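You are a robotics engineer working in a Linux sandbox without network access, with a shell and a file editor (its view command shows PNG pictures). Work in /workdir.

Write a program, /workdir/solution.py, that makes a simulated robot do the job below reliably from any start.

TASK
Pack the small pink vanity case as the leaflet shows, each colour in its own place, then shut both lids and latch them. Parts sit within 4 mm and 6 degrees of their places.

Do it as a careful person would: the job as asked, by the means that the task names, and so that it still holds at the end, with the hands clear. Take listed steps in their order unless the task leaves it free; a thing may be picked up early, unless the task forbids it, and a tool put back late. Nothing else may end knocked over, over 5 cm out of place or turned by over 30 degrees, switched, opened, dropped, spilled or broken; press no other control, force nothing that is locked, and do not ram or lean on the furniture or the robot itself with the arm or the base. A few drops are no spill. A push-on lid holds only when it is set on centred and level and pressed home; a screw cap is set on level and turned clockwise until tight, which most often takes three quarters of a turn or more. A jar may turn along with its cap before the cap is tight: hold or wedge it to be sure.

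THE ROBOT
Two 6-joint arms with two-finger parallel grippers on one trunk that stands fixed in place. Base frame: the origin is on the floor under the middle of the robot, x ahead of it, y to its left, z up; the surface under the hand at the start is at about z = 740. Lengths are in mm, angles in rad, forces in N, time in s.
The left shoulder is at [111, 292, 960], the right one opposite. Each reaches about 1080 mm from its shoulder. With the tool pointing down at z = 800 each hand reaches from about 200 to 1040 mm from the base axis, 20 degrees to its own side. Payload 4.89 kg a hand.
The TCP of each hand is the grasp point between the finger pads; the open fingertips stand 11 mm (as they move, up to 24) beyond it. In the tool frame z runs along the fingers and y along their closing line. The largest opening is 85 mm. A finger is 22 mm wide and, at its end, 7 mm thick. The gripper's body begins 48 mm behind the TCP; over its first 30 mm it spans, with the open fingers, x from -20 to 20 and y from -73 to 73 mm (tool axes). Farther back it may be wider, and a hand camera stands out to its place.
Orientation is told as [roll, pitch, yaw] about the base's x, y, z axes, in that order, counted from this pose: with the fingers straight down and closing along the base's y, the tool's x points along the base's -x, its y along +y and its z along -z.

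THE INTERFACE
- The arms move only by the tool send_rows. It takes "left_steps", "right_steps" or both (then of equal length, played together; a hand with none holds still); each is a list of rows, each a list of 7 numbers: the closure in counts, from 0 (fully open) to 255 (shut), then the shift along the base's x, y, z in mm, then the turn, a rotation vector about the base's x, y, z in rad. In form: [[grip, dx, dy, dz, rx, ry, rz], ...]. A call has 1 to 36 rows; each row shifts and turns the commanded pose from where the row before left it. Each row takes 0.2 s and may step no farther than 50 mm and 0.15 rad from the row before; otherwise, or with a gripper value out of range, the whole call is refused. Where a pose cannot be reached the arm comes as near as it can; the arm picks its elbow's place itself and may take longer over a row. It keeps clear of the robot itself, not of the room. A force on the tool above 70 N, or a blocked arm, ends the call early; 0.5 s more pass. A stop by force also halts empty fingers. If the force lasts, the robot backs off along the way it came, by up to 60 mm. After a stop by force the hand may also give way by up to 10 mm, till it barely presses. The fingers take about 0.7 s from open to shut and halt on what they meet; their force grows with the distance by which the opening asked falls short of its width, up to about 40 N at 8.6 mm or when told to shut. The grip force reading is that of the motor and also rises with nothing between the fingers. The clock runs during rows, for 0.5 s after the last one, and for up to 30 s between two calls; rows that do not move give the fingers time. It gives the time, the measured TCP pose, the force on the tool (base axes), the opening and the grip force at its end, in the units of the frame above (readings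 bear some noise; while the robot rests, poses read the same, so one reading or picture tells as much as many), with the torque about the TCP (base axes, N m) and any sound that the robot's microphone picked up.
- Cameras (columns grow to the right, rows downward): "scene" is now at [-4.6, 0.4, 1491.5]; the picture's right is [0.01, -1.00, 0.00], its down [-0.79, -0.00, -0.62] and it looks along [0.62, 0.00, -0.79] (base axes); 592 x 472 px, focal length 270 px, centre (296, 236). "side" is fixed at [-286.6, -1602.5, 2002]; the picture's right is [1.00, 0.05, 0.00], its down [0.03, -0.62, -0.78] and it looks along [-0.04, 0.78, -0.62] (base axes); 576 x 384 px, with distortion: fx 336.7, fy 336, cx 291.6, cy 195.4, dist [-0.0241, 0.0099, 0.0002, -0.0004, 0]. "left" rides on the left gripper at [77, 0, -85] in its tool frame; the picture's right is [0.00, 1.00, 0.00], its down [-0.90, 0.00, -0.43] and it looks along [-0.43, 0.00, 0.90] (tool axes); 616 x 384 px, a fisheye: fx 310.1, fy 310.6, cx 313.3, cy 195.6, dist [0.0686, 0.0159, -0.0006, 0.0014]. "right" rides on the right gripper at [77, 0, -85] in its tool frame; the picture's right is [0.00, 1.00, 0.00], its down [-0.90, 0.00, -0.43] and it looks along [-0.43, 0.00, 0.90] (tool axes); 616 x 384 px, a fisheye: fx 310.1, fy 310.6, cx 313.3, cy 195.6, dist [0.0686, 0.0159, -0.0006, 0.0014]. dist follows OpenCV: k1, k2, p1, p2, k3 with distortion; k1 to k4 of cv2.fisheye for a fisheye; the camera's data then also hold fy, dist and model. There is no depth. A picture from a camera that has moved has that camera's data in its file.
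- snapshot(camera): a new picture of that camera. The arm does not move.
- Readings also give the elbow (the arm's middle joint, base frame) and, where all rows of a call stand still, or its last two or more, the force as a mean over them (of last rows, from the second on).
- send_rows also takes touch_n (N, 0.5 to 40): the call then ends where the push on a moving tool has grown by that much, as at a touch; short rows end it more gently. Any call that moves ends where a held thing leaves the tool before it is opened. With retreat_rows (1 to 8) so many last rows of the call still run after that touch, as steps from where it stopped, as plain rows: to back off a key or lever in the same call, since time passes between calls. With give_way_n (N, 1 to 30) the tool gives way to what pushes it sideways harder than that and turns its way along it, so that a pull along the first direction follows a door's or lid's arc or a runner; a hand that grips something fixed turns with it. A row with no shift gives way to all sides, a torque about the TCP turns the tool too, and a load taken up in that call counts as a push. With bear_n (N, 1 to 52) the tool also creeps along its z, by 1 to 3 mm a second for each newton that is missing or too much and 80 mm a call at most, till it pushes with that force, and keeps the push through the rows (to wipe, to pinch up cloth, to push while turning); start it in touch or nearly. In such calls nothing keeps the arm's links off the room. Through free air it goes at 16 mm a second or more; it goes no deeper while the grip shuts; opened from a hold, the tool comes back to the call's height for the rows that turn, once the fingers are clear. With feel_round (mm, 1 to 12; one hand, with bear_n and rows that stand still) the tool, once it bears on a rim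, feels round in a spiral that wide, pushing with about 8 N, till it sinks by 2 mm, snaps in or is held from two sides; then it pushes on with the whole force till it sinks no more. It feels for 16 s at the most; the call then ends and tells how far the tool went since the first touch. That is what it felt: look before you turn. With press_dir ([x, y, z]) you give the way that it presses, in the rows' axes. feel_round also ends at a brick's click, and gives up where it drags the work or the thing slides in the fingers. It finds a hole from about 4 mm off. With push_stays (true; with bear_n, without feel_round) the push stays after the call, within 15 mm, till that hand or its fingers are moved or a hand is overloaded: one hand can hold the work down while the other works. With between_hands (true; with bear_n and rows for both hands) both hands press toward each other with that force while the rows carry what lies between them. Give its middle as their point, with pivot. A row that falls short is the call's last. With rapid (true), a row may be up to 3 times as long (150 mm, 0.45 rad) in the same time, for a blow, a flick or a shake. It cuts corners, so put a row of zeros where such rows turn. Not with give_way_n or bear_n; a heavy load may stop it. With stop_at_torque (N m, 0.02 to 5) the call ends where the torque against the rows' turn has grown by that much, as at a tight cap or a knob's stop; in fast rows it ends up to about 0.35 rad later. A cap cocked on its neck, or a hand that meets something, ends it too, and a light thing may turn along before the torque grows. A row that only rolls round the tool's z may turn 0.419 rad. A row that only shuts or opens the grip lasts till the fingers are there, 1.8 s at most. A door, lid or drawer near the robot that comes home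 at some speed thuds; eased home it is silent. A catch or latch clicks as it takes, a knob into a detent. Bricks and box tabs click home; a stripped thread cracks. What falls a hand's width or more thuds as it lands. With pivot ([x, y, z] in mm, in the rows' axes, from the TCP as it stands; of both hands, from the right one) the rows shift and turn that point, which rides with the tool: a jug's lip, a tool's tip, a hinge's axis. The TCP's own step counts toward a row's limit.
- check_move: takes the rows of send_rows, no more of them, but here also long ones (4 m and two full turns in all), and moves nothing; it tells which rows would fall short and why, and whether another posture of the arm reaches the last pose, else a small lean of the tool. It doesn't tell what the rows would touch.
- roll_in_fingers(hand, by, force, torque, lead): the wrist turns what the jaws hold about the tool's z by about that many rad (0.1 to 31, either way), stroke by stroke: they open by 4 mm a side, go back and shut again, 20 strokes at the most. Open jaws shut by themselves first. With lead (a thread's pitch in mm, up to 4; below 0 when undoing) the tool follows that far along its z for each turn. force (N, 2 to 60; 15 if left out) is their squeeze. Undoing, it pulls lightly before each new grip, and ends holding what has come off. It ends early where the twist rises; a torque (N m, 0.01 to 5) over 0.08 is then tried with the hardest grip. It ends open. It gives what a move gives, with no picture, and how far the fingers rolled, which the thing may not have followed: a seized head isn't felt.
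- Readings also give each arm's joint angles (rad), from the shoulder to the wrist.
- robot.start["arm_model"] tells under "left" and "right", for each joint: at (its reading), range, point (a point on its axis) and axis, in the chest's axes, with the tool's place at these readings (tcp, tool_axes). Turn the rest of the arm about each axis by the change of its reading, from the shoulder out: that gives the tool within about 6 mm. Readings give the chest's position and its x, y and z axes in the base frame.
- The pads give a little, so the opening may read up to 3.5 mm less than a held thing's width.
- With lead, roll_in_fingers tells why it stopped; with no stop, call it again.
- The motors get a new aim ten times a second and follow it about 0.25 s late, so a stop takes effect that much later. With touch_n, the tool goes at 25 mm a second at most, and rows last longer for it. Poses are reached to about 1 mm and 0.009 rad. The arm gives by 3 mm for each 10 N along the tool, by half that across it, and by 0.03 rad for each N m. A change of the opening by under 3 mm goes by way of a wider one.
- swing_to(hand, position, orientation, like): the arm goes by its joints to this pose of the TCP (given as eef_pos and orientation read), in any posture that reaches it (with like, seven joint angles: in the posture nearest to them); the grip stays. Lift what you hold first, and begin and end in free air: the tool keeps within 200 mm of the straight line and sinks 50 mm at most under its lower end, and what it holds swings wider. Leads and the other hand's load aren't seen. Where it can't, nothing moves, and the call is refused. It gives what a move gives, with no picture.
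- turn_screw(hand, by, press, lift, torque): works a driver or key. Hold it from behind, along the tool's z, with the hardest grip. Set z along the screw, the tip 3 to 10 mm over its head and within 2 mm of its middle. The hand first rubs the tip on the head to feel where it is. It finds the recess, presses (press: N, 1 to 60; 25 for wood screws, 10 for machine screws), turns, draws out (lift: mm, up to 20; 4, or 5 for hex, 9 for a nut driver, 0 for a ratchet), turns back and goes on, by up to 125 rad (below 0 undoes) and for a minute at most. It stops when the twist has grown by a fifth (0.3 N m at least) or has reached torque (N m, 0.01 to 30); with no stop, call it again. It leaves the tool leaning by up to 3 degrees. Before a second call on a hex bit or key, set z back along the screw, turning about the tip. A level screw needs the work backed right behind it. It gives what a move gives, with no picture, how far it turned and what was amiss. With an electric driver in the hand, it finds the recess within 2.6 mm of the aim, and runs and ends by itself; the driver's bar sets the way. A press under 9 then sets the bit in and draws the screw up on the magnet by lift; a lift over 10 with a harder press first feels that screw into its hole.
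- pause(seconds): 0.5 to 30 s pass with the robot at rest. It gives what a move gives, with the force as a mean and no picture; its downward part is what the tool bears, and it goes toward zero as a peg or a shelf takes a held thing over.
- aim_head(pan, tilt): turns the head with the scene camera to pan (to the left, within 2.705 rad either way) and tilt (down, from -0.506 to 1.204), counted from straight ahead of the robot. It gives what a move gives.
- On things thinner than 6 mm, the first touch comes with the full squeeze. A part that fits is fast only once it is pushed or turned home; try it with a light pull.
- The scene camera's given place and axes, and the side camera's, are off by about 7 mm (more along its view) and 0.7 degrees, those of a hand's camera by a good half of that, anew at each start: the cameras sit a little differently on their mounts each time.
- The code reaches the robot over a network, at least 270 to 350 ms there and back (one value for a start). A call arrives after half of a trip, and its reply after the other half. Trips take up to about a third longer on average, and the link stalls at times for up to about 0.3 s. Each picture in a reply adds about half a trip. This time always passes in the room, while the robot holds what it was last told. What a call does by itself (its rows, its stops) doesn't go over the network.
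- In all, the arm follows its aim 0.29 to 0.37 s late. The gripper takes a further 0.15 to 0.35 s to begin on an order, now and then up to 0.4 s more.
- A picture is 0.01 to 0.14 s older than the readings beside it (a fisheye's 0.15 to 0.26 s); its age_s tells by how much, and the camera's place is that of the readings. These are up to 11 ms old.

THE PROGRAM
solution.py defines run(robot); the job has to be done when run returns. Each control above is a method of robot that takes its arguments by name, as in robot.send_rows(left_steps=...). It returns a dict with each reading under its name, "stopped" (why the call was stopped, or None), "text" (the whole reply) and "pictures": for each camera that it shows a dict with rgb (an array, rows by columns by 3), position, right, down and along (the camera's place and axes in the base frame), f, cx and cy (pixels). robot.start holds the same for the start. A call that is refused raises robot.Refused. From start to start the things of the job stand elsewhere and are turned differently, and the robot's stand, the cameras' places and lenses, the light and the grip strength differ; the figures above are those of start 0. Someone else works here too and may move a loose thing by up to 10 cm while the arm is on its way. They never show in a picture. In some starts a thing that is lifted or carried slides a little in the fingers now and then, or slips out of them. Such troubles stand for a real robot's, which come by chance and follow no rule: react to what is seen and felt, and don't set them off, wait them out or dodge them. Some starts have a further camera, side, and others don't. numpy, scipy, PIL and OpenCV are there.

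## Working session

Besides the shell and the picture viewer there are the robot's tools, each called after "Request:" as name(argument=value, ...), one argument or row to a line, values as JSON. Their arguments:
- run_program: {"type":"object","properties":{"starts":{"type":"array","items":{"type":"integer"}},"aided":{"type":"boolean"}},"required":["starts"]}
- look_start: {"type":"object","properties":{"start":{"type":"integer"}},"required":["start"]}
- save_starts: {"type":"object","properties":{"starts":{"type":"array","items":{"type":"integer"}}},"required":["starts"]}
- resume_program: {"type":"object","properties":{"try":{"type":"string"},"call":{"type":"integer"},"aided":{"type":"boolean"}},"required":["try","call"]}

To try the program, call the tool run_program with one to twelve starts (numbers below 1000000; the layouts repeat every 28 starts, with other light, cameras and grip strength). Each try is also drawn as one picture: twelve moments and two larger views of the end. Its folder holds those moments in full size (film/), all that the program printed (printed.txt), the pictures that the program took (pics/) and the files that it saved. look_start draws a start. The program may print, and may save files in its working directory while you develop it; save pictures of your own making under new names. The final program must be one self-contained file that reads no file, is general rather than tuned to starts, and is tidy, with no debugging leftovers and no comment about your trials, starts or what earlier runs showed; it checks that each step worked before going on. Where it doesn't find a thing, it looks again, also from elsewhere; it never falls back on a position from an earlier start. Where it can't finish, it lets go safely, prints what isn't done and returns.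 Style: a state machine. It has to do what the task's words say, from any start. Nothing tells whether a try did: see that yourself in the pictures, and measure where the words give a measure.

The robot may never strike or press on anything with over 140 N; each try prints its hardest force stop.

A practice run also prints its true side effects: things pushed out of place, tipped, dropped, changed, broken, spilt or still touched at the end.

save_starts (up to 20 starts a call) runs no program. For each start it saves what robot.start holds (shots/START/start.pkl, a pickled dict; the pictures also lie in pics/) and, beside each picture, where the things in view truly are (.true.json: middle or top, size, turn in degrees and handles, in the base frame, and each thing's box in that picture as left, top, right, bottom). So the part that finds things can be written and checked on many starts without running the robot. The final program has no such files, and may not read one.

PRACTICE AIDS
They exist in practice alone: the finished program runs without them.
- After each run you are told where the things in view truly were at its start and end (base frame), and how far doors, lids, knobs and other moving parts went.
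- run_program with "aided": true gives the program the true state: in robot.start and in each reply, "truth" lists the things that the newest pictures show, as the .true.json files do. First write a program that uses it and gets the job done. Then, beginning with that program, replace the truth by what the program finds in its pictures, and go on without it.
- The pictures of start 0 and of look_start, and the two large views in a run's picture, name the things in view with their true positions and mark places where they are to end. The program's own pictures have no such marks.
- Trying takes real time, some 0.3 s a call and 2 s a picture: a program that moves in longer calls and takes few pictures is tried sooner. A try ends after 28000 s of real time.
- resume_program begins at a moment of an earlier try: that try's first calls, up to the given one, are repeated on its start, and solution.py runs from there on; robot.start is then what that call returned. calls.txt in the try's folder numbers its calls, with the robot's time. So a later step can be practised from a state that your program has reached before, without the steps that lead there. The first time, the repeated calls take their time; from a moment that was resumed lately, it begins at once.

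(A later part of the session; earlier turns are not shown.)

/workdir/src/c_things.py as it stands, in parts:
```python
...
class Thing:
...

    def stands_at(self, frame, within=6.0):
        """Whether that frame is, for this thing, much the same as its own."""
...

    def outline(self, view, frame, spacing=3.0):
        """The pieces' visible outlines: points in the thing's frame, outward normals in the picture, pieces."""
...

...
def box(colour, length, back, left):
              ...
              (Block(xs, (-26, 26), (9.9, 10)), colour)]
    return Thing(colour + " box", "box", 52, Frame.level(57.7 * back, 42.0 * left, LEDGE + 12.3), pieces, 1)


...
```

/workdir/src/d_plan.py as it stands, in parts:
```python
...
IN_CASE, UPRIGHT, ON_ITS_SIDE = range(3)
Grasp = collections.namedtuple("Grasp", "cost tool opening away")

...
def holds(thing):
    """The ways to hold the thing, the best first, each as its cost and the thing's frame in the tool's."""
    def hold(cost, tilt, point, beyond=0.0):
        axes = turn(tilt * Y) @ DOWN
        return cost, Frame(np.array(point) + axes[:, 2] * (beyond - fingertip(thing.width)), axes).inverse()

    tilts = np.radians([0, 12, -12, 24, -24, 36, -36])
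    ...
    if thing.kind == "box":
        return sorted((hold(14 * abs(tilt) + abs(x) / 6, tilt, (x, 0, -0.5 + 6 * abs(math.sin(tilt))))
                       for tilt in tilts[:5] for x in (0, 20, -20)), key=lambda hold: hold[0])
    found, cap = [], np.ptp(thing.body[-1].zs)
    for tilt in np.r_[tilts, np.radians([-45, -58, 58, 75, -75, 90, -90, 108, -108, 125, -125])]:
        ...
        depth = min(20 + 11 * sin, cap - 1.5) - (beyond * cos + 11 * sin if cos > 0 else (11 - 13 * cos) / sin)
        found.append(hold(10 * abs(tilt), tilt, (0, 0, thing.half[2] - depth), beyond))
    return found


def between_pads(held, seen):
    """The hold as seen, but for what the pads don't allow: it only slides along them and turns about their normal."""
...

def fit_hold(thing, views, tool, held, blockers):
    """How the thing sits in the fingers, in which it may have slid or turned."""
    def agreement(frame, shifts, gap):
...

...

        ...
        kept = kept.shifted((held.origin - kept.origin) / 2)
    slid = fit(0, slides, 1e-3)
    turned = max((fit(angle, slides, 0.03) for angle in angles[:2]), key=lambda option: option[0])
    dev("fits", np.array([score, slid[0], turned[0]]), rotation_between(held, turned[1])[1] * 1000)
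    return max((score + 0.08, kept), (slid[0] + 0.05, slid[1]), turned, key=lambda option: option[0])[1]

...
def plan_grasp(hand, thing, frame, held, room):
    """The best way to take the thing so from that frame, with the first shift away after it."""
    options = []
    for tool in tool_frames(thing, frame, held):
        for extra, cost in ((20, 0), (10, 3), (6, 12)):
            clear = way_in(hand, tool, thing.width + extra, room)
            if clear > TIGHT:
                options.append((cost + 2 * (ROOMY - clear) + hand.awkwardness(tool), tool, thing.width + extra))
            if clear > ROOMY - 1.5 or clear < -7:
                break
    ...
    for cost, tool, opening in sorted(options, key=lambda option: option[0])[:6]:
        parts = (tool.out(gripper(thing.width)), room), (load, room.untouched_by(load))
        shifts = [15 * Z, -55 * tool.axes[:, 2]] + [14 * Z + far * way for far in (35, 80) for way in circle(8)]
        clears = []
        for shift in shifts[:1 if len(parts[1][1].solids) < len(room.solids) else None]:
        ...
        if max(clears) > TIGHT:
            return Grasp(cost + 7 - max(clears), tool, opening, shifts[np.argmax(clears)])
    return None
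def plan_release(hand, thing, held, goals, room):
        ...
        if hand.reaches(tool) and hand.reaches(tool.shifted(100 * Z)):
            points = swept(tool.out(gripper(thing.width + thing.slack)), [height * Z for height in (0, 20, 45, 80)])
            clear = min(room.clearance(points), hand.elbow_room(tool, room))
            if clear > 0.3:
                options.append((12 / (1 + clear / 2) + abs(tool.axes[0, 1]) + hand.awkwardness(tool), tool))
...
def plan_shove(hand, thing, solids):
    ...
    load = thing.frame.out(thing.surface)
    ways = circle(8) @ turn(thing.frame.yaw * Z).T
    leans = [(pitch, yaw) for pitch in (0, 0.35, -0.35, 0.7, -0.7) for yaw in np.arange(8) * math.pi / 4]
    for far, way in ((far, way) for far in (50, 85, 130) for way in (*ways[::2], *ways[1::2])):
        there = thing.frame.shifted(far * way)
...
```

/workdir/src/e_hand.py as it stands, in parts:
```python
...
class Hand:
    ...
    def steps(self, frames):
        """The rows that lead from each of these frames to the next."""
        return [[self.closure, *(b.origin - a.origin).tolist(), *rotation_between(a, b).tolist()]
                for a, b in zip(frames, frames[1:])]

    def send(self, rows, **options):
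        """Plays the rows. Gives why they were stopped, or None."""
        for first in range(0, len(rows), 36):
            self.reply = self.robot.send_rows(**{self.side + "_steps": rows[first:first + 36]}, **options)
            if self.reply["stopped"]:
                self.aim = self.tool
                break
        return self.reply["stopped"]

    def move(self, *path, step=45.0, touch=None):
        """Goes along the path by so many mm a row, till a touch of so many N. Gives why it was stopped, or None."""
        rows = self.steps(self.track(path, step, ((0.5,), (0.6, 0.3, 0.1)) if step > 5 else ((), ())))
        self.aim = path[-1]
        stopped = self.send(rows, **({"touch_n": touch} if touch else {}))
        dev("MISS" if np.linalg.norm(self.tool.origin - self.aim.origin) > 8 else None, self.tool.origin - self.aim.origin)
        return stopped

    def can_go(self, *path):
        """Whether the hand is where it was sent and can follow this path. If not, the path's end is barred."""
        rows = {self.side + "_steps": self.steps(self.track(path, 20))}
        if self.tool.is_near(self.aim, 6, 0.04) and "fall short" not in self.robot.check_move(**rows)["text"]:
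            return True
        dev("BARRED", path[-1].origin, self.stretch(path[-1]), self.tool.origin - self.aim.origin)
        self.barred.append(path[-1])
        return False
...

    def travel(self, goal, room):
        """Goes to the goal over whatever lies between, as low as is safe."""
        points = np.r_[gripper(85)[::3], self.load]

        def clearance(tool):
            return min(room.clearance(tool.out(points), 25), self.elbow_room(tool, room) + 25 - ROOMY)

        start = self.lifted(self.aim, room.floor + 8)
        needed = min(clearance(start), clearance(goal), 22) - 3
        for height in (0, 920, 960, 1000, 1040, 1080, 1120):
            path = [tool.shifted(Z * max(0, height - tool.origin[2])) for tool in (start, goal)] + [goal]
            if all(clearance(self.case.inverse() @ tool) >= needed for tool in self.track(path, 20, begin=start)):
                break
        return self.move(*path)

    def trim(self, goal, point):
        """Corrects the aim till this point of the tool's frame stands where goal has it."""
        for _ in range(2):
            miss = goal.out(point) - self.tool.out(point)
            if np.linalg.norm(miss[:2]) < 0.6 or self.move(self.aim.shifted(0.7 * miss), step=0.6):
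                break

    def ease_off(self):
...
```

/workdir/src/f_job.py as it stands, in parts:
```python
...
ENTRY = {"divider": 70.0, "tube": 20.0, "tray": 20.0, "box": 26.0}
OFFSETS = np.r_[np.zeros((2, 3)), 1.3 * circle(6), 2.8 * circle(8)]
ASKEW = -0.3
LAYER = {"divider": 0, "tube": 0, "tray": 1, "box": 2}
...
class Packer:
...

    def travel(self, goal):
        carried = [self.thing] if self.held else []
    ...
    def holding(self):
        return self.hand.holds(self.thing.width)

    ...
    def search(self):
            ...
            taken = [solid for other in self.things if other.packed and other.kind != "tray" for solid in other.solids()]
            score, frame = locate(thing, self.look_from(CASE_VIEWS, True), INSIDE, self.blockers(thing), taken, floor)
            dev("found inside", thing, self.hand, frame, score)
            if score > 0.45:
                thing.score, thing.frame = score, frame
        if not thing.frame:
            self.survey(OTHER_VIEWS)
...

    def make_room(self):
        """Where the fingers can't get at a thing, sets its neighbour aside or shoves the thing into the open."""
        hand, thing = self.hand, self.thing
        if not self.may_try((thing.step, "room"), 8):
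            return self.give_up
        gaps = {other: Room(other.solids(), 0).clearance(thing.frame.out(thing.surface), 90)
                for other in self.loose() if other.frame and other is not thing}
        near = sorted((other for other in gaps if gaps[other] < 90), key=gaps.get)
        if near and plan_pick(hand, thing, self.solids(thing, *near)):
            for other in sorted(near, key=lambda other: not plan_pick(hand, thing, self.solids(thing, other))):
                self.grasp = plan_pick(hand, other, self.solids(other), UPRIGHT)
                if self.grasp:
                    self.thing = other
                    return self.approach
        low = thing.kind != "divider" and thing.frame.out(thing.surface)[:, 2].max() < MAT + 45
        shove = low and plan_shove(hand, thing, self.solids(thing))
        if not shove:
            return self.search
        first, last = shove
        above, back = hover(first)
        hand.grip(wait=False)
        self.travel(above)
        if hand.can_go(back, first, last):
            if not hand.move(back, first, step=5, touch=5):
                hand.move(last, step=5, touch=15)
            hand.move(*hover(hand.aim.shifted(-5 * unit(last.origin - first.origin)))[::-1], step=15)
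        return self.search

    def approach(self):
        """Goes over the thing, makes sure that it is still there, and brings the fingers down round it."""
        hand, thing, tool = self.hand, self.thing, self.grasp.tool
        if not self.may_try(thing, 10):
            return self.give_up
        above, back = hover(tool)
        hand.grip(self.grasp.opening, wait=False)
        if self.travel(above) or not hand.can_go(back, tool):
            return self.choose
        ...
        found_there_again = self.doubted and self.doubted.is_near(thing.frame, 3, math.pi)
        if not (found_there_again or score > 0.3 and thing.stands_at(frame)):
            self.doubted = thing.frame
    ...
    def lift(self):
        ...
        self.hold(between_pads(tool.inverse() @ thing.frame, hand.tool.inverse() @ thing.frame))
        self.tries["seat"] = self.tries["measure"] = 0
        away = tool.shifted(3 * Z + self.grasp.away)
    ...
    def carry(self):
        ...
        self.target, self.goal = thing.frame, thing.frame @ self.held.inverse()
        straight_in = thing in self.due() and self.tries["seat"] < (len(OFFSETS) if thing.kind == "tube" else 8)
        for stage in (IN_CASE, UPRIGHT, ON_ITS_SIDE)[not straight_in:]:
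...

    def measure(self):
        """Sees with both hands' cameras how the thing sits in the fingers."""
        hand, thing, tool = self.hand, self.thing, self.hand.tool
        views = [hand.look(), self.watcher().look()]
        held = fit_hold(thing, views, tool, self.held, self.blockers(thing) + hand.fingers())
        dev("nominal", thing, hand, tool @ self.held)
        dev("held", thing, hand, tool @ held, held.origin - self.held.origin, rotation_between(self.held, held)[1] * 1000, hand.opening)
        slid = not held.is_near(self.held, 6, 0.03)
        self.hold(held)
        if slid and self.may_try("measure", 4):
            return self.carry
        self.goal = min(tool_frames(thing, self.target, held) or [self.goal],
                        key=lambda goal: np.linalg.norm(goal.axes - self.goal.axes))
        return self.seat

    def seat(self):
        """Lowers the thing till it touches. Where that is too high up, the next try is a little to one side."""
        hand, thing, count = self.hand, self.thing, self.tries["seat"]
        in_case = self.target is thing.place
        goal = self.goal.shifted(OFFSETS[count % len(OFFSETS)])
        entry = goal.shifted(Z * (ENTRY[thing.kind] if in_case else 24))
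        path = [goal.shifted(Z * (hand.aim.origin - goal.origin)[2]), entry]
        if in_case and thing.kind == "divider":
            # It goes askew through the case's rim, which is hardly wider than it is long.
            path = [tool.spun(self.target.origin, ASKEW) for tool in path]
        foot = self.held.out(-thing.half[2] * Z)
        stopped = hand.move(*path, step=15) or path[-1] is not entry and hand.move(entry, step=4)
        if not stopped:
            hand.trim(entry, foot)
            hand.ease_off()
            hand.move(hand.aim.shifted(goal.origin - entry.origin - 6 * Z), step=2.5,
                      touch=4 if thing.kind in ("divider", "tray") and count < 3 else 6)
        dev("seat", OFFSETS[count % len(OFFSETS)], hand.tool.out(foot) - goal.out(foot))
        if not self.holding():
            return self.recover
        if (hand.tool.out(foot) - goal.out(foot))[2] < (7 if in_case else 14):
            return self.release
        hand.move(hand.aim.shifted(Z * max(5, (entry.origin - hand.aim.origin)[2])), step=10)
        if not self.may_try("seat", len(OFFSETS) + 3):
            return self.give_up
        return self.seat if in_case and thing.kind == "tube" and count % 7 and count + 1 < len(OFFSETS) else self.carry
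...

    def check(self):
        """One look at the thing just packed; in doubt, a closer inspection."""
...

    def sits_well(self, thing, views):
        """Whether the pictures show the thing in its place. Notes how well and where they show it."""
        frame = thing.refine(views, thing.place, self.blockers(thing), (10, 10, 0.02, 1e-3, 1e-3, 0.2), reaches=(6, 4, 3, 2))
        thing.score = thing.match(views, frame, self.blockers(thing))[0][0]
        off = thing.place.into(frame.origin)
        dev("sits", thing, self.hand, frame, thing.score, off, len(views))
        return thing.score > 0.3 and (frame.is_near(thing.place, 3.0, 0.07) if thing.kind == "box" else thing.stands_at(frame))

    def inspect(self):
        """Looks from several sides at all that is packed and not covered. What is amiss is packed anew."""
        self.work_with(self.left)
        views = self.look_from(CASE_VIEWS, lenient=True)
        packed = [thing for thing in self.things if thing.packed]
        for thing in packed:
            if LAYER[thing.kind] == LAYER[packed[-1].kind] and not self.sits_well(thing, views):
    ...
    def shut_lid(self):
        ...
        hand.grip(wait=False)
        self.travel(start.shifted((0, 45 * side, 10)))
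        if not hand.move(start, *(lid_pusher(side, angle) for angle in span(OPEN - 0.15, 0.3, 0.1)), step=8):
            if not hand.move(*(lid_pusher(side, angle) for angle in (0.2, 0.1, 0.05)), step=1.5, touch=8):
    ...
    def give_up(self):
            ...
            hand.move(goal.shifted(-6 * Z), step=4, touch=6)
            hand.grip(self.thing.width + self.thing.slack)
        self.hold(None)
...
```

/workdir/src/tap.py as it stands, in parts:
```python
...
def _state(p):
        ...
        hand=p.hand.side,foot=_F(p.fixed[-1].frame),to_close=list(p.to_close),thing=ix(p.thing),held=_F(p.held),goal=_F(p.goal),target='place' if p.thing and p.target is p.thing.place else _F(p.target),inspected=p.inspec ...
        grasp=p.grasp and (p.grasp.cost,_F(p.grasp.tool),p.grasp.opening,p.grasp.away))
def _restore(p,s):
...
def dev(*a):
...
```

```bash
cd /workdir && cp -r src old/src_v2 && python - <<'E'
import re
def sub(p,a,b,n=1):
    s=open(p).read(); assert s.count(a)>=1,(p,a); 
    if n==1: assert s.count(a)==1,(p,a,s.count(a))
    open(p,'w').write(s.replace(a,b))
H='src/e_hand.py'; P='src/d_plan.py'; J='src/f_job.py'; T='src/c_things.py'
sub(H,'''        """The rows that lead from each of these frames to the next."""
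        return [[self.closure, *(b.origin - a.origin).tolist(), *rotation_between(a, b).tolist()]
''','''        """The rows that lead from each of these frames to the next. The robot counts shifts in tenths of a mm."""
        return [[self.closure, *(b.origin.round(1) - a.origin.round(1)).tolist(), *rotation_between(a, b).tolist()]
''')
sub(H,'''        """Plays the rows. Gives why they were stopped, or None."""
        for first in range(0, len(rows), 36):
            self.reply = self.robot.send_rows(**{self.side + "_steps": rows[first:first + 36]}, **options)
            if self.reply["stopped"]:
                self.aim = self.tool
                break
        return self.reply["stopped"]
''','''        """Plays the rows. Tells whether they were cut short."""
        for first in range(0, len(rows), 36):
            self.reply = self.robot.send_rows(**{self.side + "_steps": rows[first:first + 36]}, **options)
            if self.reply["stopped"] or "out of reach" in self.reply["text"]:
                dev("REACH" if not self.reply["stopped"] else None, self.tool.origin, self.stretch(self.tool))
                break
        else:
            if self.tool.is_near(self.aim, 15, 0.1):
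                return False
            dev("MISS", self.tool.origin - self.aim.origin)
        self.aim = self.tool
        return True
''')
sub(H,'''        """Goes along the path by so many mm a row, till a touch of so many N. Gives why it was stopped, or None."""''','''        """Goes along the path by so many mm a row, till a touch of so many N. Tells whether it was stopped."""''')
sub(H,'''        stopped = self.send(rows, **({"touch_n": touch} if touch else {}))
        dev("MISS" if np.linalg.norm(self.tool.origin - self.aim.origin) > 8 else None, self.tool.origin - self.aim.origin)
        return stopped
''','''        return self.send(rows, **({"touch_n": touch} if touch else {}))
''')
sub(H,'''        """Whether the hand is where it was sent and can follow this path. If not, the path's end is barred."""
        rows = {self.side + "_steps": self.steps(self.track(path, 20))}
        if self.tool.is_near(self.aim, 6, 0.04) and "fall short" not in self.robot.check_move(**rows)["text"]:
            return True
        dev("BARRED", path[-1].origin, self.stretch(path[-1]), self.tool.origin - self.aim.origin)
''','''        """Whether the arm can follow this path. If not, the path's end is barred."""
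        rows = {self.side + "_steps": self.steps(self.track(path, 25))}
        if "fall short" not in self.robot.check_move(**rows)["text"]:
            return True
        dev("BARRED", path[-1].origin, self.stretch(path[-1]))
''')
sub(H,'''            return min(room.clearance(tool.out(points), 25), self.elbow_room(tool, room) + 25 - ROOMY)
''','''            return min(room.clearance(tool.out(points), 25), self.elbow_room(tool, room) + 25 - ROOMY,
                       self.stretch(tool) - 150)
''')
# widths
sub(T,'''    def stands_at(self''','''    def width_in(self, held):
        """How thick the thing is where the pads meet it. held: its frame in the tool's."""
        return 2 * self.half[1] if self.kind == "tube" and held.into(18 * Z)[2] < -4 else self.width

    def stands_at(self''')
sub(T,'42.0 * left','42.6 * left')
sub(P,'"cost tool opening away"','"cost tool width opening away"')
sub(P,'''    def hold(cost, tilt, point, beyond=0.0):
        axes = turn(tilt * Y) @ DOWN
        return cost, Frame(np.array(point) + axes[:, 2] * (beyond - fingertip(thing.width)), axes).inverse()
''','''    def hold(cost, tilt, point, beyond=0.0, width=thing.width):
        axes = turn(tilt * Y) @ DOWN
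        return cost, Frame(np.array(point) + axes[:, 2] * (beyond - fingertip(width)), axes).inverse()
''')
sub(P,'''        return sorted((hold(14 * abs(tilt) + abs(x) / 6, tilt, (x, 0, -0.5 + 6 * abs(math.sin(tilt))))
                       for tilt in tilts[:5] for x in (0, 20, -20)), key=lambda hold: hold[0])
''','''        found = [hold(14 * abs(tilt) + abs(x) / 6, tilt, (x, 0, -0.5 + 6 * abs(math.sin(tilt))))
                 for tilt in tilts[:5] for x in (0, 20, -20)]
        return sorted(found, key=lambda hold: hold[0]) + [hold(25, 0, (0, 0, 3.5))]
''')
sub(P,'''        found.append(hold(10 * abs(tilt), tilt, (0, 0, thing.half[2] - depth), beyond))
    return found
''','''        found.append(hold(10 * abs(tilt), tilt, (0, 0, thing.half[2] - depth), beyond))
        if sin > 0.8:
            found.append(hold(35 - 10 * sin, tilt, (0, 0, -20), beyond, 2 * thing.half[1]))
    return sorted(found, key=lambda hold: hold[0])
''')
sub(P,'''    options = []
    for tool in tool_frames(thing, frame, held):
        for extra, cost in ((20, 0), (10, 3), (6, 12)):
            clear = way_in(hand, tool, thing.width + extra, room)
            if clear > TIGHT:
                options.append((cost + 2 * (ROOMY - clear) + hand.awkwardness(tool), tool, thing.width + extra))
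''','''    options, width = [], thing.width_in(held)
    for tool in tool_frames(thing, frame, held):
        for extra, cost in ((20, 0), (10, 3), (6, 12)):
            clear = way_in(hand, tool, width + extra, room)
            if clear > TIGHT:
                options.append((cost + 2 * (ROOMY - clear) + hand.awkwardness(tool), tool, width + extra))
''')
sub(P,'''(tool.out(gripper(thing.width)), room), (load''','''(tool.out(gripper(width)), room), (load''')
sub(P,'''        shifts = [15 * Z, -55 * tool.axes[:, 2]] + [14 * Z + far * way for far in (35, 80) for way in circle(8)]
''','''        shifts = [-55 * tool.axes[:, 2]] + [14 * Z + far * way for far in (35, 80) for way in circle(8)]
        shifts = [15 * Z] + [shift for shift in shifts if hand.reaches(tool.shifted(shift))]
''')
sub(P,'Grasp(cost + 7 - max(clears), tool, opening,','Grasp(cost + 7 - max(clears), tool, width, opening,')
sub(P,'''    options = []
    for tool in (tool for goal in goals''','''    options, points = [], gripper(thing.width_in(held) + thing.slack)
    for tool in (tool for goal in goals''')
sub(P,'''            points = swept(tool.out(gripper(thing.width + thing.slack)), [height * Z for height in (0, 20, 45, 80)])
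            clear = min(room.clearance(points), hand.elbow_room(tool, room))
''','''            way = swept(tool.out(points), [height * Z for height in (0, 20, 45, 80)])
            clear = min(room.clearance(way), hand.elbow_room(tool, room))
''')
sub(P,'''def fit_hold(thing, views, tool, held, blockers):
    """How the thing sits in the fingers, in which it may have slid or turned."""''','''def fit_hold(thing, views, tool, held, blockers, trust):
    """How the thing sits in the fingers, in which it may have slid or turned. trust: the head start of held."""''')
sub(P,'''    slid = fit(0, slides, 1e-3)
''','''    slid = fit(0, slides if thing.kind == "tube" else swept(slides, np.outer((-21, 0, 21), tool.axes[:, 0])), 1e-3)
''')
sub(P,'''max((score + 0.08, kept), (slid[0] + 0.05, slid[1]), turned''','''max((score + trust, kept), (slid[0] + 0.7 * trust, slid[1]), turned''')
sub(P,'''    ways = circle(8) @ turn(thing.frame.yaw * Z).T
''','''    ways = circle(16) @ turn(thing.frame.yaw * Z).T
''')
sub(P,'for way in (*ways[::2], *ways[1::2])','for way in (*ways[::4], *ways[2::4], *ways[1::2])')
sub(J,'return self.hand.holds(self.thing.width)','return self.hand.holds(self.grasp.width)')
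s=open(J).read()
a=s.index('    def make_room(self):'); b=s.index('    def approach(self):')
s=s[:a]+'''    def make_room(self):
        """Where the fingers can't get at a thing: sets a neighbour aside, or else shoves the thing into the open."""
        hand, thing = self.hand, self.thing
        if not self.may_try((thing.step, "room"), 10):
            return self.give_up
        gaps = {other: Room(other.solids(), 0).clearance(thing.frame.out(thing.surface), 90)
                for other in self.loose() if other.frame and other is not thing}
        near = sorted((other for other in gaps if gaps[other] < 90), key=gaps.get)
        hemmed_in = near and plan_pick(hand, thing, self.solids(thing, *near))
        if hemmed_in or not self.shove():
            for other in sorted(near, key=lambda other: not plan_pick(hand, thing, self.solids(thing, other))):
                self.grasp = plan_pick(hand, other, self.solids(other), UPRIGHT)
                if self.grasp:
                    self.thing = other
                    return self.approach
            if hemmed_in:
                self.shove()
        return self.search

    def shove(self):
        """Pushes the thing along the table with shut fingers. Tells whether there was a way to."""
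        hand, thing = self.hand, self.thing
        plan = BODY.distance(thing.frame.origin) > 0 and plan_shove(hand, thing, self.solids(thing))
        if plan:
            first, last = plan
            above, back = hover(first)
            hand.grip(wait=False)
            if not self.travel(above) and hand.can_go(back, first, last):
                if not hand.move(back, first, step=5, touch=5):
                    hand.move(last, step=5, touch=15)
                hand.move(*hover(hand.aim.shifted(-5 * unit(last.origin - first.origin)))[::-1], step=15)
        return bool(plan)

'''+s[b:]
a=s.index('    def measure(self):'); b=s.index('    def check(self):')
s=s[:a]+'''    def measure(self):
        """Sees with both hands' cameras how the thing sits in the fingers."""
        hand, thing, tool = self.hand, self.thing, self.hand.tool
        views = [hand.look(), self.watcher().look()]
        held = fit_hold(thing, views, tool, self.held, self.blockers(thing) + hand.fingers(),
                        0.01 if self.tries["seat"] else 0.05)
        dev("nominal", thing, hand, tool @ self.held)
        dev("held", thing, hand, tool @ held, held.origin - self.held.origin, rotation_between(self.held, held)[1] * 1000, hand.opening)
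        slid = not held.is_near(self.held, 6, 0.03)
        self.hold(held)
        if slid and self.may_try("measure", 5):
            self.tries["offset"] = 0
            return self.carry
        self.goal = min(tool_frames(thing, self.target, held) or [self.goal],
                        key=lambda goal: np.linalg.norm(goal.axes - self.goal.axes))
        return self.enter

    def entry(self):
        """The tool's frame from which the thing is lowered by touch."""
        return self.goal.shifted(Z * (ENTRY[self.thing.kind] if self.target is self.thing.place else 24))

    def enter(self):
        """Goes down to just above the place. A divider goes askew through the rim, which is hardly wider."""
        hand, entry = self.hand, self.entry()
        path = [entry.shifted(Z * (hand.aim.origin - entry.origin)[2]), entry]
        askew = self.thing.kind == "divider" and self.target is self.thing.place
        stopped = hand.move(*(tool.spun(self.target.origin, ASKEW * askew) for tool in path), step=15)
        if not self.holding():
            return self.recover
        if stopped:
            return self.carry if self.may_try((self.thing, "carry"), 6) else self.give_up
        return self.seat

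    def seat(self):
        """Lowers the thing till it touches. Where that is too high up, the next try is a little to one side."""
        hand, thing, in_case = self.hand, self.thing, self.target is self.thing.place
        offsets, foot = OFFSETS[thing.kind], self.held.out(-thing.half[2] * Z)
        offset = offsets[self.tries["offset"] % len(offsets)]
        entry, goal = self.entry().shifted(offset), self.goal.shifted(offset)
        if not hand.aim.is_near(entry, 0.1, 1e-3):
            hand.move(entry, step=4)
        hand.trim(entry, foot)
        hand.ease_off()
        hand.move(hand.aim.shifted(goal.origin - entry.origin - 6 * Z), step=2.5, touch=TOUCH[thing.kind])
        dev("seat", offset, hand.tool.out(foot) - goal.out(foot))
        if not self.holding():
            return self.recover
        if (hand.tool.out(foot) - goal.out(foot))[2] < (7 if in_case else 14):
            return self.release
        hand.move(hand.aim.shifted(Z * max(5, (entry.origin - hand.aim.origin)[2])), step=10)
        self.tries["offset"] += 1
        if not self.may_try("seat", len(offsets) + 6):
            return self.give_up
        return self.seat if in_case and not LAYER[thing.kind] and self.tries["seat"] % 4 != 1 else self.carry

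    def release(self):
        hand, thing = self.hand, self.thing
        thing.frame, thing.packed, self.inspected = self.target, self.target is thing.place, False
        self.hold(None)
        if thing.packed and thing.kind == "box":
            # Only the fingers' thin ends fit between the box and the tray's wall.
            hand.move(hand.aim.shifted(2.2 * Z), step=2.5)
        hand.grip(self.grasp.width + thing.slack)
        hand.move(hand.aim.shifted(30 * Z), step=8)
        hand.move(hand.lifted(hand.aim.shifted(30 * Z), RIM + 50))
        return self.check if thing.packed else self.choose

'''+s[b:]
open(J,'w').write(s)
sub(J,'''OFFSETS = np.r_[np.zeros((2, 3)), 1.3 * circle(6), 2.8 * circle(8)]
''','''TOUCH = {"divider": 7.0, "tube": 6.0, "tray": 4.0, "box": 5.0}
OFFSETS = {"divider": np.outer((0, 0, 0, 0.8, -0.8, 0, 0, 1.5, -1.5, 0), X),
           "tube": np.r_[np.zeros((2, 3)), 1.3 * circle(6), 2.8 * circle(8)],
           "tray": np.r_[np.zeros((2, 3)), 1.5 * circle(6)], "box": np.zeros((4, 3))}
''')
sub(J,'''self.tries["seat"] < (len(OFFSETS) if thing.kind == "tube" else 8)''','''self.tries["seat"] < len(OFFSETS[thing.kind])''')
sub(J,'''self.tries["seat"] = self.tries["measure"] = 0''','''self.tries["seat"] = self.tries["offset"] = self.tries["measure"] = 0''')
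sub(J,'hand.grip(self.thing.width + self.thing.slack)','hand.grip(self.grasp.width + self.thing.slack)')
sub(J,'''not hand.can_go(back, tool):''','''not hand.can_go(back, tool, tool.shifted(self.grasp.away), tool):''')
sub(J,'''            score, frame = locate(thing, self.look_from(CASE_VIEWS, True), INSIDE, self.blockers(thing), taken, floor)
''','''            views = self.look_from(CASE_VIEWS, lenient=True)
            score, frame = locate(thing, views, INSIDE, self.blockers(thing), taken, floor)
''')
sub('src/tap.py','(p.grasp.cost,_F(p.grasp.tool),p.grasp.opening,p.grasp.away)','(p.grasp.cost,_F(p.grasp.tool),p.grasp.opening,p.grasp.away,p.grasp.width)')
sub('src/tap.py','Grasp(g[0],_G(g[1]),g[2],g[3])','Grasp(g[0],_G(g[1]),g[4] if len(g)>4 else p.thing and p.thing.width,g[2],g[3])')
E
grep -n "holds(thing)" src/*.py
```

```text
src/d_plan.py:65:def holds(thing):
src/d_plan.py:192:    usual = [held for _, held in (holds(thing)[:1] if upright else holds(thing)[5:9])]
src/d_plan.py:224:    ways, best = holds(thing), None
src/d_plan.py:250:                or not any(plan_grasp(hand, thing, there, held, room) for _, held in holds(thing)[:12:2])):
```

```bash
cd /workdir && cat > ed.py <<'E'
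H='src/e_hand.py'; P='src/d_plan.py'; J='src/f_job.py'; T='src/c_things.py'; A='src/a_base.py'; B='src/b_calib.py'
def sub(p,a,b,n=1):
    s=open(p).read(); assert s.count(a)==n,(p,a,s.count(a))
    open(p,'w').write(s.replace(a,b))
def between(p,a,b,new):
    s=open(p).read(); i=s.index(a); j=s.index(b,i) if b else len(s); open(p,'w').write(s[:i]+new+s[j:])
E
python - <<'E'
from ed import *
sub(J,'0.01 if self.tries["seat"] else 0.05','0.015 if self.tries["seat"] and thing.kind == "tube" else 0.05')
sub(J,'self.tries["seat"] % 4 != 1','self.tries["seat"] % 4 != 2')
between(T,'    def stands_at(self','    def outline(self','''    def same_place(self, frame, other, within=6.0):
        """Whether these frames are, for this thing, much the same."""
        moved = np.concatenate(self.hulls) @ (other.axes - frame.axes).T
        turned = self.half[2] * abs(other.axes - frame.axes)[:, 2].max() if self.kind == "tube" else abs(moved).max()
        return (abs(frame.into(other.origin)) < within + 0.04 * self.half).all() and turned < 1.5 * within

''')
sub(J,'score > 0.3 and thing.stands_at(frame)):','score > 0.3 and thing.same_place(thing.frame, frame)):')
between(J,'    def sits_well(self','    def inspect(self','''    def sits_well(self, thing, views):
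        """Whether the pictures show the thing in its place."""
        blockers = self.blockers(thing)
        frame = thing.refine(views, thing.place, blockers, (10, 10, 0.02, 1e-3, 1e-3, 0.2), reaches=(6, 4, 3, 2))
        dev("sits", thing, self.hand, frame, thing.match(views, frame, blockers)[0][0], thing.place.into(frame.origin), len(views))
        if thing.match(views, frame, blockers)[0][0] < 0.3:
            return False
        if thing.kind == "box":
            return frame.is_near(thing.place, min(2.7 + 0.4 * self.tries[thing], 3.9), 0.08)
        return thing.same_place(thing.place, frame)

''')
sub(J,'''                thing.score, thing.frame = score, frame
        if not thing.frame:''','''                thing.packed = self.sits_well(thing, views)
                thing.score, thing.frame = score, thing.place if thing.packed else frame
        if not thing.frame:''')
between(H,'    def travel(self','    def trim(self','''    def travel(self, goal, room):
        """Goes to the goal over whatever lies between, as low as is safe. Tells whether it failed to get there."""
        points = np.r_[gripper(85)[::3], self.load]

        def clearance(tool):
            return min(room.clearance(tool.out(points), 25), self.elbow_room(tool, room) + 25 - ROOMY,
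                       self.stretch(tool) - 150)

        for heights in ((0, 920, 960, 1000, 1040, 1080, 1120), (1060, 1120)):
            start = self.lifted(self.aim, room.floor + 8)
            needed = min(clearance(start), clearance(goal), 22) - 3
            for height in heights:
                path = [tool.shifted(Z * max(0, height - tool.origin[2])) for tool in (start, goal)] + [goal]
                if all(clearance(self.case.inverse() @ tool) >= needed for tool in self.track(path, 20, begin=start)):
                    break
            if not self.move(*path):
                return False
            if len(self.load):
                break
        return True

''')
sub(J,'''        self.travel(start.shifted((0, 45 * side, 10)))
''','''        if self.travel(start.shifted((0, 45 * side, 10))):
            return self.shut_lid if self.may_try(name, 2) else self.give_up
''')
E
sh mk.sh; cat replay.py | head -40; cat t9.py lay.py | head -80
```

```text
1606 solution.py
"""re-runs a try's own solution against its log, to write states.pkl"""
import sys,os,shutil,tempfile
from lg import *
d=os.path.abspath(sys.argv[1]); C=calls(d,False); src=open(d+'/solution.py').read()
src=src[:src.index('# ---- development logging')]+open('/workdir/src/tap.py').read()
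class R:
    class Refused(Exception): pass
    n=0; start=dict(C[0][3],pictures={})
    def __getattr__(s,name):
        def call(**k):
            s.n+=1; c=C[s.n]; assert c[1]==name,(s.n,name,c[1])
            return dict(c[3],pictures={a:dict(p,rgb=cv2.imdecode(p['rgb'],1)) for a,p in c[3]['pictures'].items()})
        return call
t=tempfile.mkdtemp(); os.chdir(t); g={}; exec(compile(src,'sol','exec'),g); g['run'](R()); shutil.copy('states.pkl',d); shutil.rmtree(t)
from lay import *
rng=np.random.default_rng(int(sys.argv[1]))
for s in map(int,sys.argv[2:]):
    H,P,F,C,leaf=layout(s); out=[]; t0=time.time()
    for t in P:
        if t.frame.axes[2,2]<.5:
            o=Room([q for u in P if u is not t and u.frame.axes[2,2]>.5 for q in u.solids()],0)
            for k in range(50):
                t.frame=lying(*t.frame.origin,rng.uniform(0,6.3))
                if o.clearance(t.frame.out(t.surface))>8: break
    while True:
        w=[t for t in P if not t.packed]
        if not w: break
        due=[t for t in w if t.step==w[0].step]; h=H['right' if w[0].kind in('divider','tray') else 'left']
        sol=lambda t:F+[q for o in P if o is not t for q in o.solids()]
        res=[]
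        for t in due:
            log=[]; ld.dev=lambda *a: log.append(a); t1=time.time()
            g=plan_pick(h,t,sol(t))
            if time.time()-t1>3: out.append('    slow %s %.1f'%(t.name,time.time()-t1))
            if g: res.append((g.cost,t,log[-1]))
        if res: _,t,a=min(res,key=lambda r:r[0])
        else:
            t=due[0]; log=[]; t1=time.time(); sh=plan_shove(h,t,sol(t)); a=('NONE',0,9,str(log),time.time()-t1)
        if a[2]>1 or a[4]>16: out.append('    %s %s %s: '%(t.name,t.frame.origin,'lying %s'%t.frame.axes[:2,2] if t.frame.axes[2,2]<.5 else int(np.degrees(t.frame.yaw)))+' '.join('%.1f'%x if isinstance(x,float) else str(x) for x in a[2:]).replace('np.float64',''))
        t.frame=t.place; t.packed=True
    print(s,C[:2],'%.1fs'%(time.time()-t0),end='; ' if not out else '\n'); 
    if out: print('\n'.join(out))
from ld import *
import json,ld
class Rb: pass
def layout(s):
    st=pickle.load(open(f'shots/{s}/start.pkl','rb')); T={}
    for f in glob.glob(f'shots/{s}/pics/*.true.json'):
        for t in json.load(open(f))['things']: T[tuple(t['centre'])]=t
    T=list(T.values()); d=min((t['centre'] for t in T if 'divider' in t['name']),key=lambda c:c[0]); C=np.array([d[0]-113,d[1]+322,0])
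    VERB[0]=False; sv=View(st['pictures']['scene']); leaf=find_leaflet(sv,Frame(C)) or Frame.level(220,0,TABLE)
    r=Rb(); r.start=st; H={k:Hand(r,k) for k in('left','right')}
    for h in H.values(): h.case=Frame(C)
    P=packing_list()
    for t in P:
        key=TN.get(t.name) or [w for w in('lip','nail','tint','tray','divider') if w in t.name][0]
        c=[x for x in T if key in x['name']]
        if not c: continue
        x=c[0]; T.remove(x); p=x['centre']-C
        t.frame=lying(*p,np.radians(x['yaw'])) if x['tilt']>45 else Frame.level(*p,np.radians(x['yaw']-(90 if t.kind=='box' else 0)))
    return H,P,[*SHELL,PADDING,*OPEN_LIDS]+leaflet_solids(leaf),C,leaf
```

```bash
cd /workdir && export OMP_NUM_THREADS=1 OPENBLAS_NUM_THREADS=1 && timeout 300 python - <<'E'
from st import *
NOTE.verbose=True
for d,n in(('runs/018_start45',154),('runs/018_start45',166),('runs/018_start43',381),('runs/018_start45',449)):
    T=Try(d); s=[x for x in T.S if x[0]==n and x[1]=='make_room'][0][2]; p=T.packer(s); t0=time.time()
    for t in p.due():
        g=plan_pick(p.hand,t,p.solids(t)); print(t.name,t.frame.origin,g and (g.cost,g.width,g.opening,g.tool.axes[:,2]),time.time()-t0)
        if not g: print(plan_shove(p.hand,t,p.solids(t)) is not None,time.time()-t0)
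E
```

```text
     plan orange lip colour 2 26.81 1.93 1.97 41.20 [24.7 24.7 14. ]
orange lip colour [213.84 269.07 752.12] (np.float64(80.70695592667452), np.float64(21.2), np.float64(41.2), array([ 0.55, -0.01, -0.84])) 1.2576301097869873
     plan orange lip colour 2 26.81 2.25 1.97 41.20 [24.7 24.7 14. ]
orange lip colour [213.97 268.99 751.82] (np.float64(81.020548666804), np.float64(21.2), np.float64(41.2), array([ 0.55, -0.  , -0.84])) 1.1725797653198242
     plan green box 0 25 31.06 4.45 58 [ 0.  0. 15.]
green box [ 57.31  45.58 842.82] (np.float64(60.51016825588936), 52, 58, array([ 0.01,  0.01, -1.  ])) 0.9124405384063721
     plan lilac box 0 25 29.67 4.50 58 [ 0.  0. 15.]
lilac box [-56.89  45.14 842.83] (np.float64(59.172493176858296), 52, 58, array([-0.01,  0.  , -1.  ])) 1.8790996074676514
     plan lemon box NONE
lemon box [-67.4  218.9  756.06] None 0.12124419212341309
     shove lemon box 50 [-0.96  0.27  0.  ] 0.70 4.71 53.79
True 2.095813274383545
     plan lilac box NONE
lilac box [ 40.25 153.75 756.82] None 2.36731219291687
False 37.23861789703369
```

```bash
cd /workdir && export OMP_NUM_THREADS=1 OPENBLAS_NUM_THREADS=1 && timeout 500 python - <<'E'
from st import *
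NOTE.verbose=True
T=Try('runs/018_start45'); s=[x for x in T.S if x[0]==449 and x[1]=='make_room'][0][2]; p=T.packer(s)
lemon,t=p.due(); print(t.frame.origin,t.frame.yaw,p.hand.case.origin)
for o in (t.frame,Frame.level(0,130,756,0),Frame.level(0,145,756,1.57),Frame.level(60,140,756,0.7),Frame.level(-60,130,756,0),Frame.level(0,185,756,0)):
    t.frame=o; t0=time.time()
    print(o.origin,plan_pick(p.hand,t,p.solids(t,lemon)) is not None,plan_shove(p.hand,t,p.solids(t,lemon)) is not None,time.time()-t0)
E
```

```text
[ 40.25 153.75 756.82] 1.7357906002392087 [432.15 -44.39   0.  ]
     plan lilac box NONE
[ 40.25 153.75 756.82] False False 30.40347456932068
     plan lilac box NONE
[  0. 130. 756.] False False 1.2931013107299805
     plan lilac box NONE
[  0. 145. 756.] False False 30.645176887512207
     plan lilac box NONE
[ 60. 140. 756.] False False 19.961474895477295
     plan lilac box NONE
[-60. 130. 756.] False False 5.89021110534668
     plan lilac box NONE
[  0. 185. 756.] False False 16.722233057022095
```

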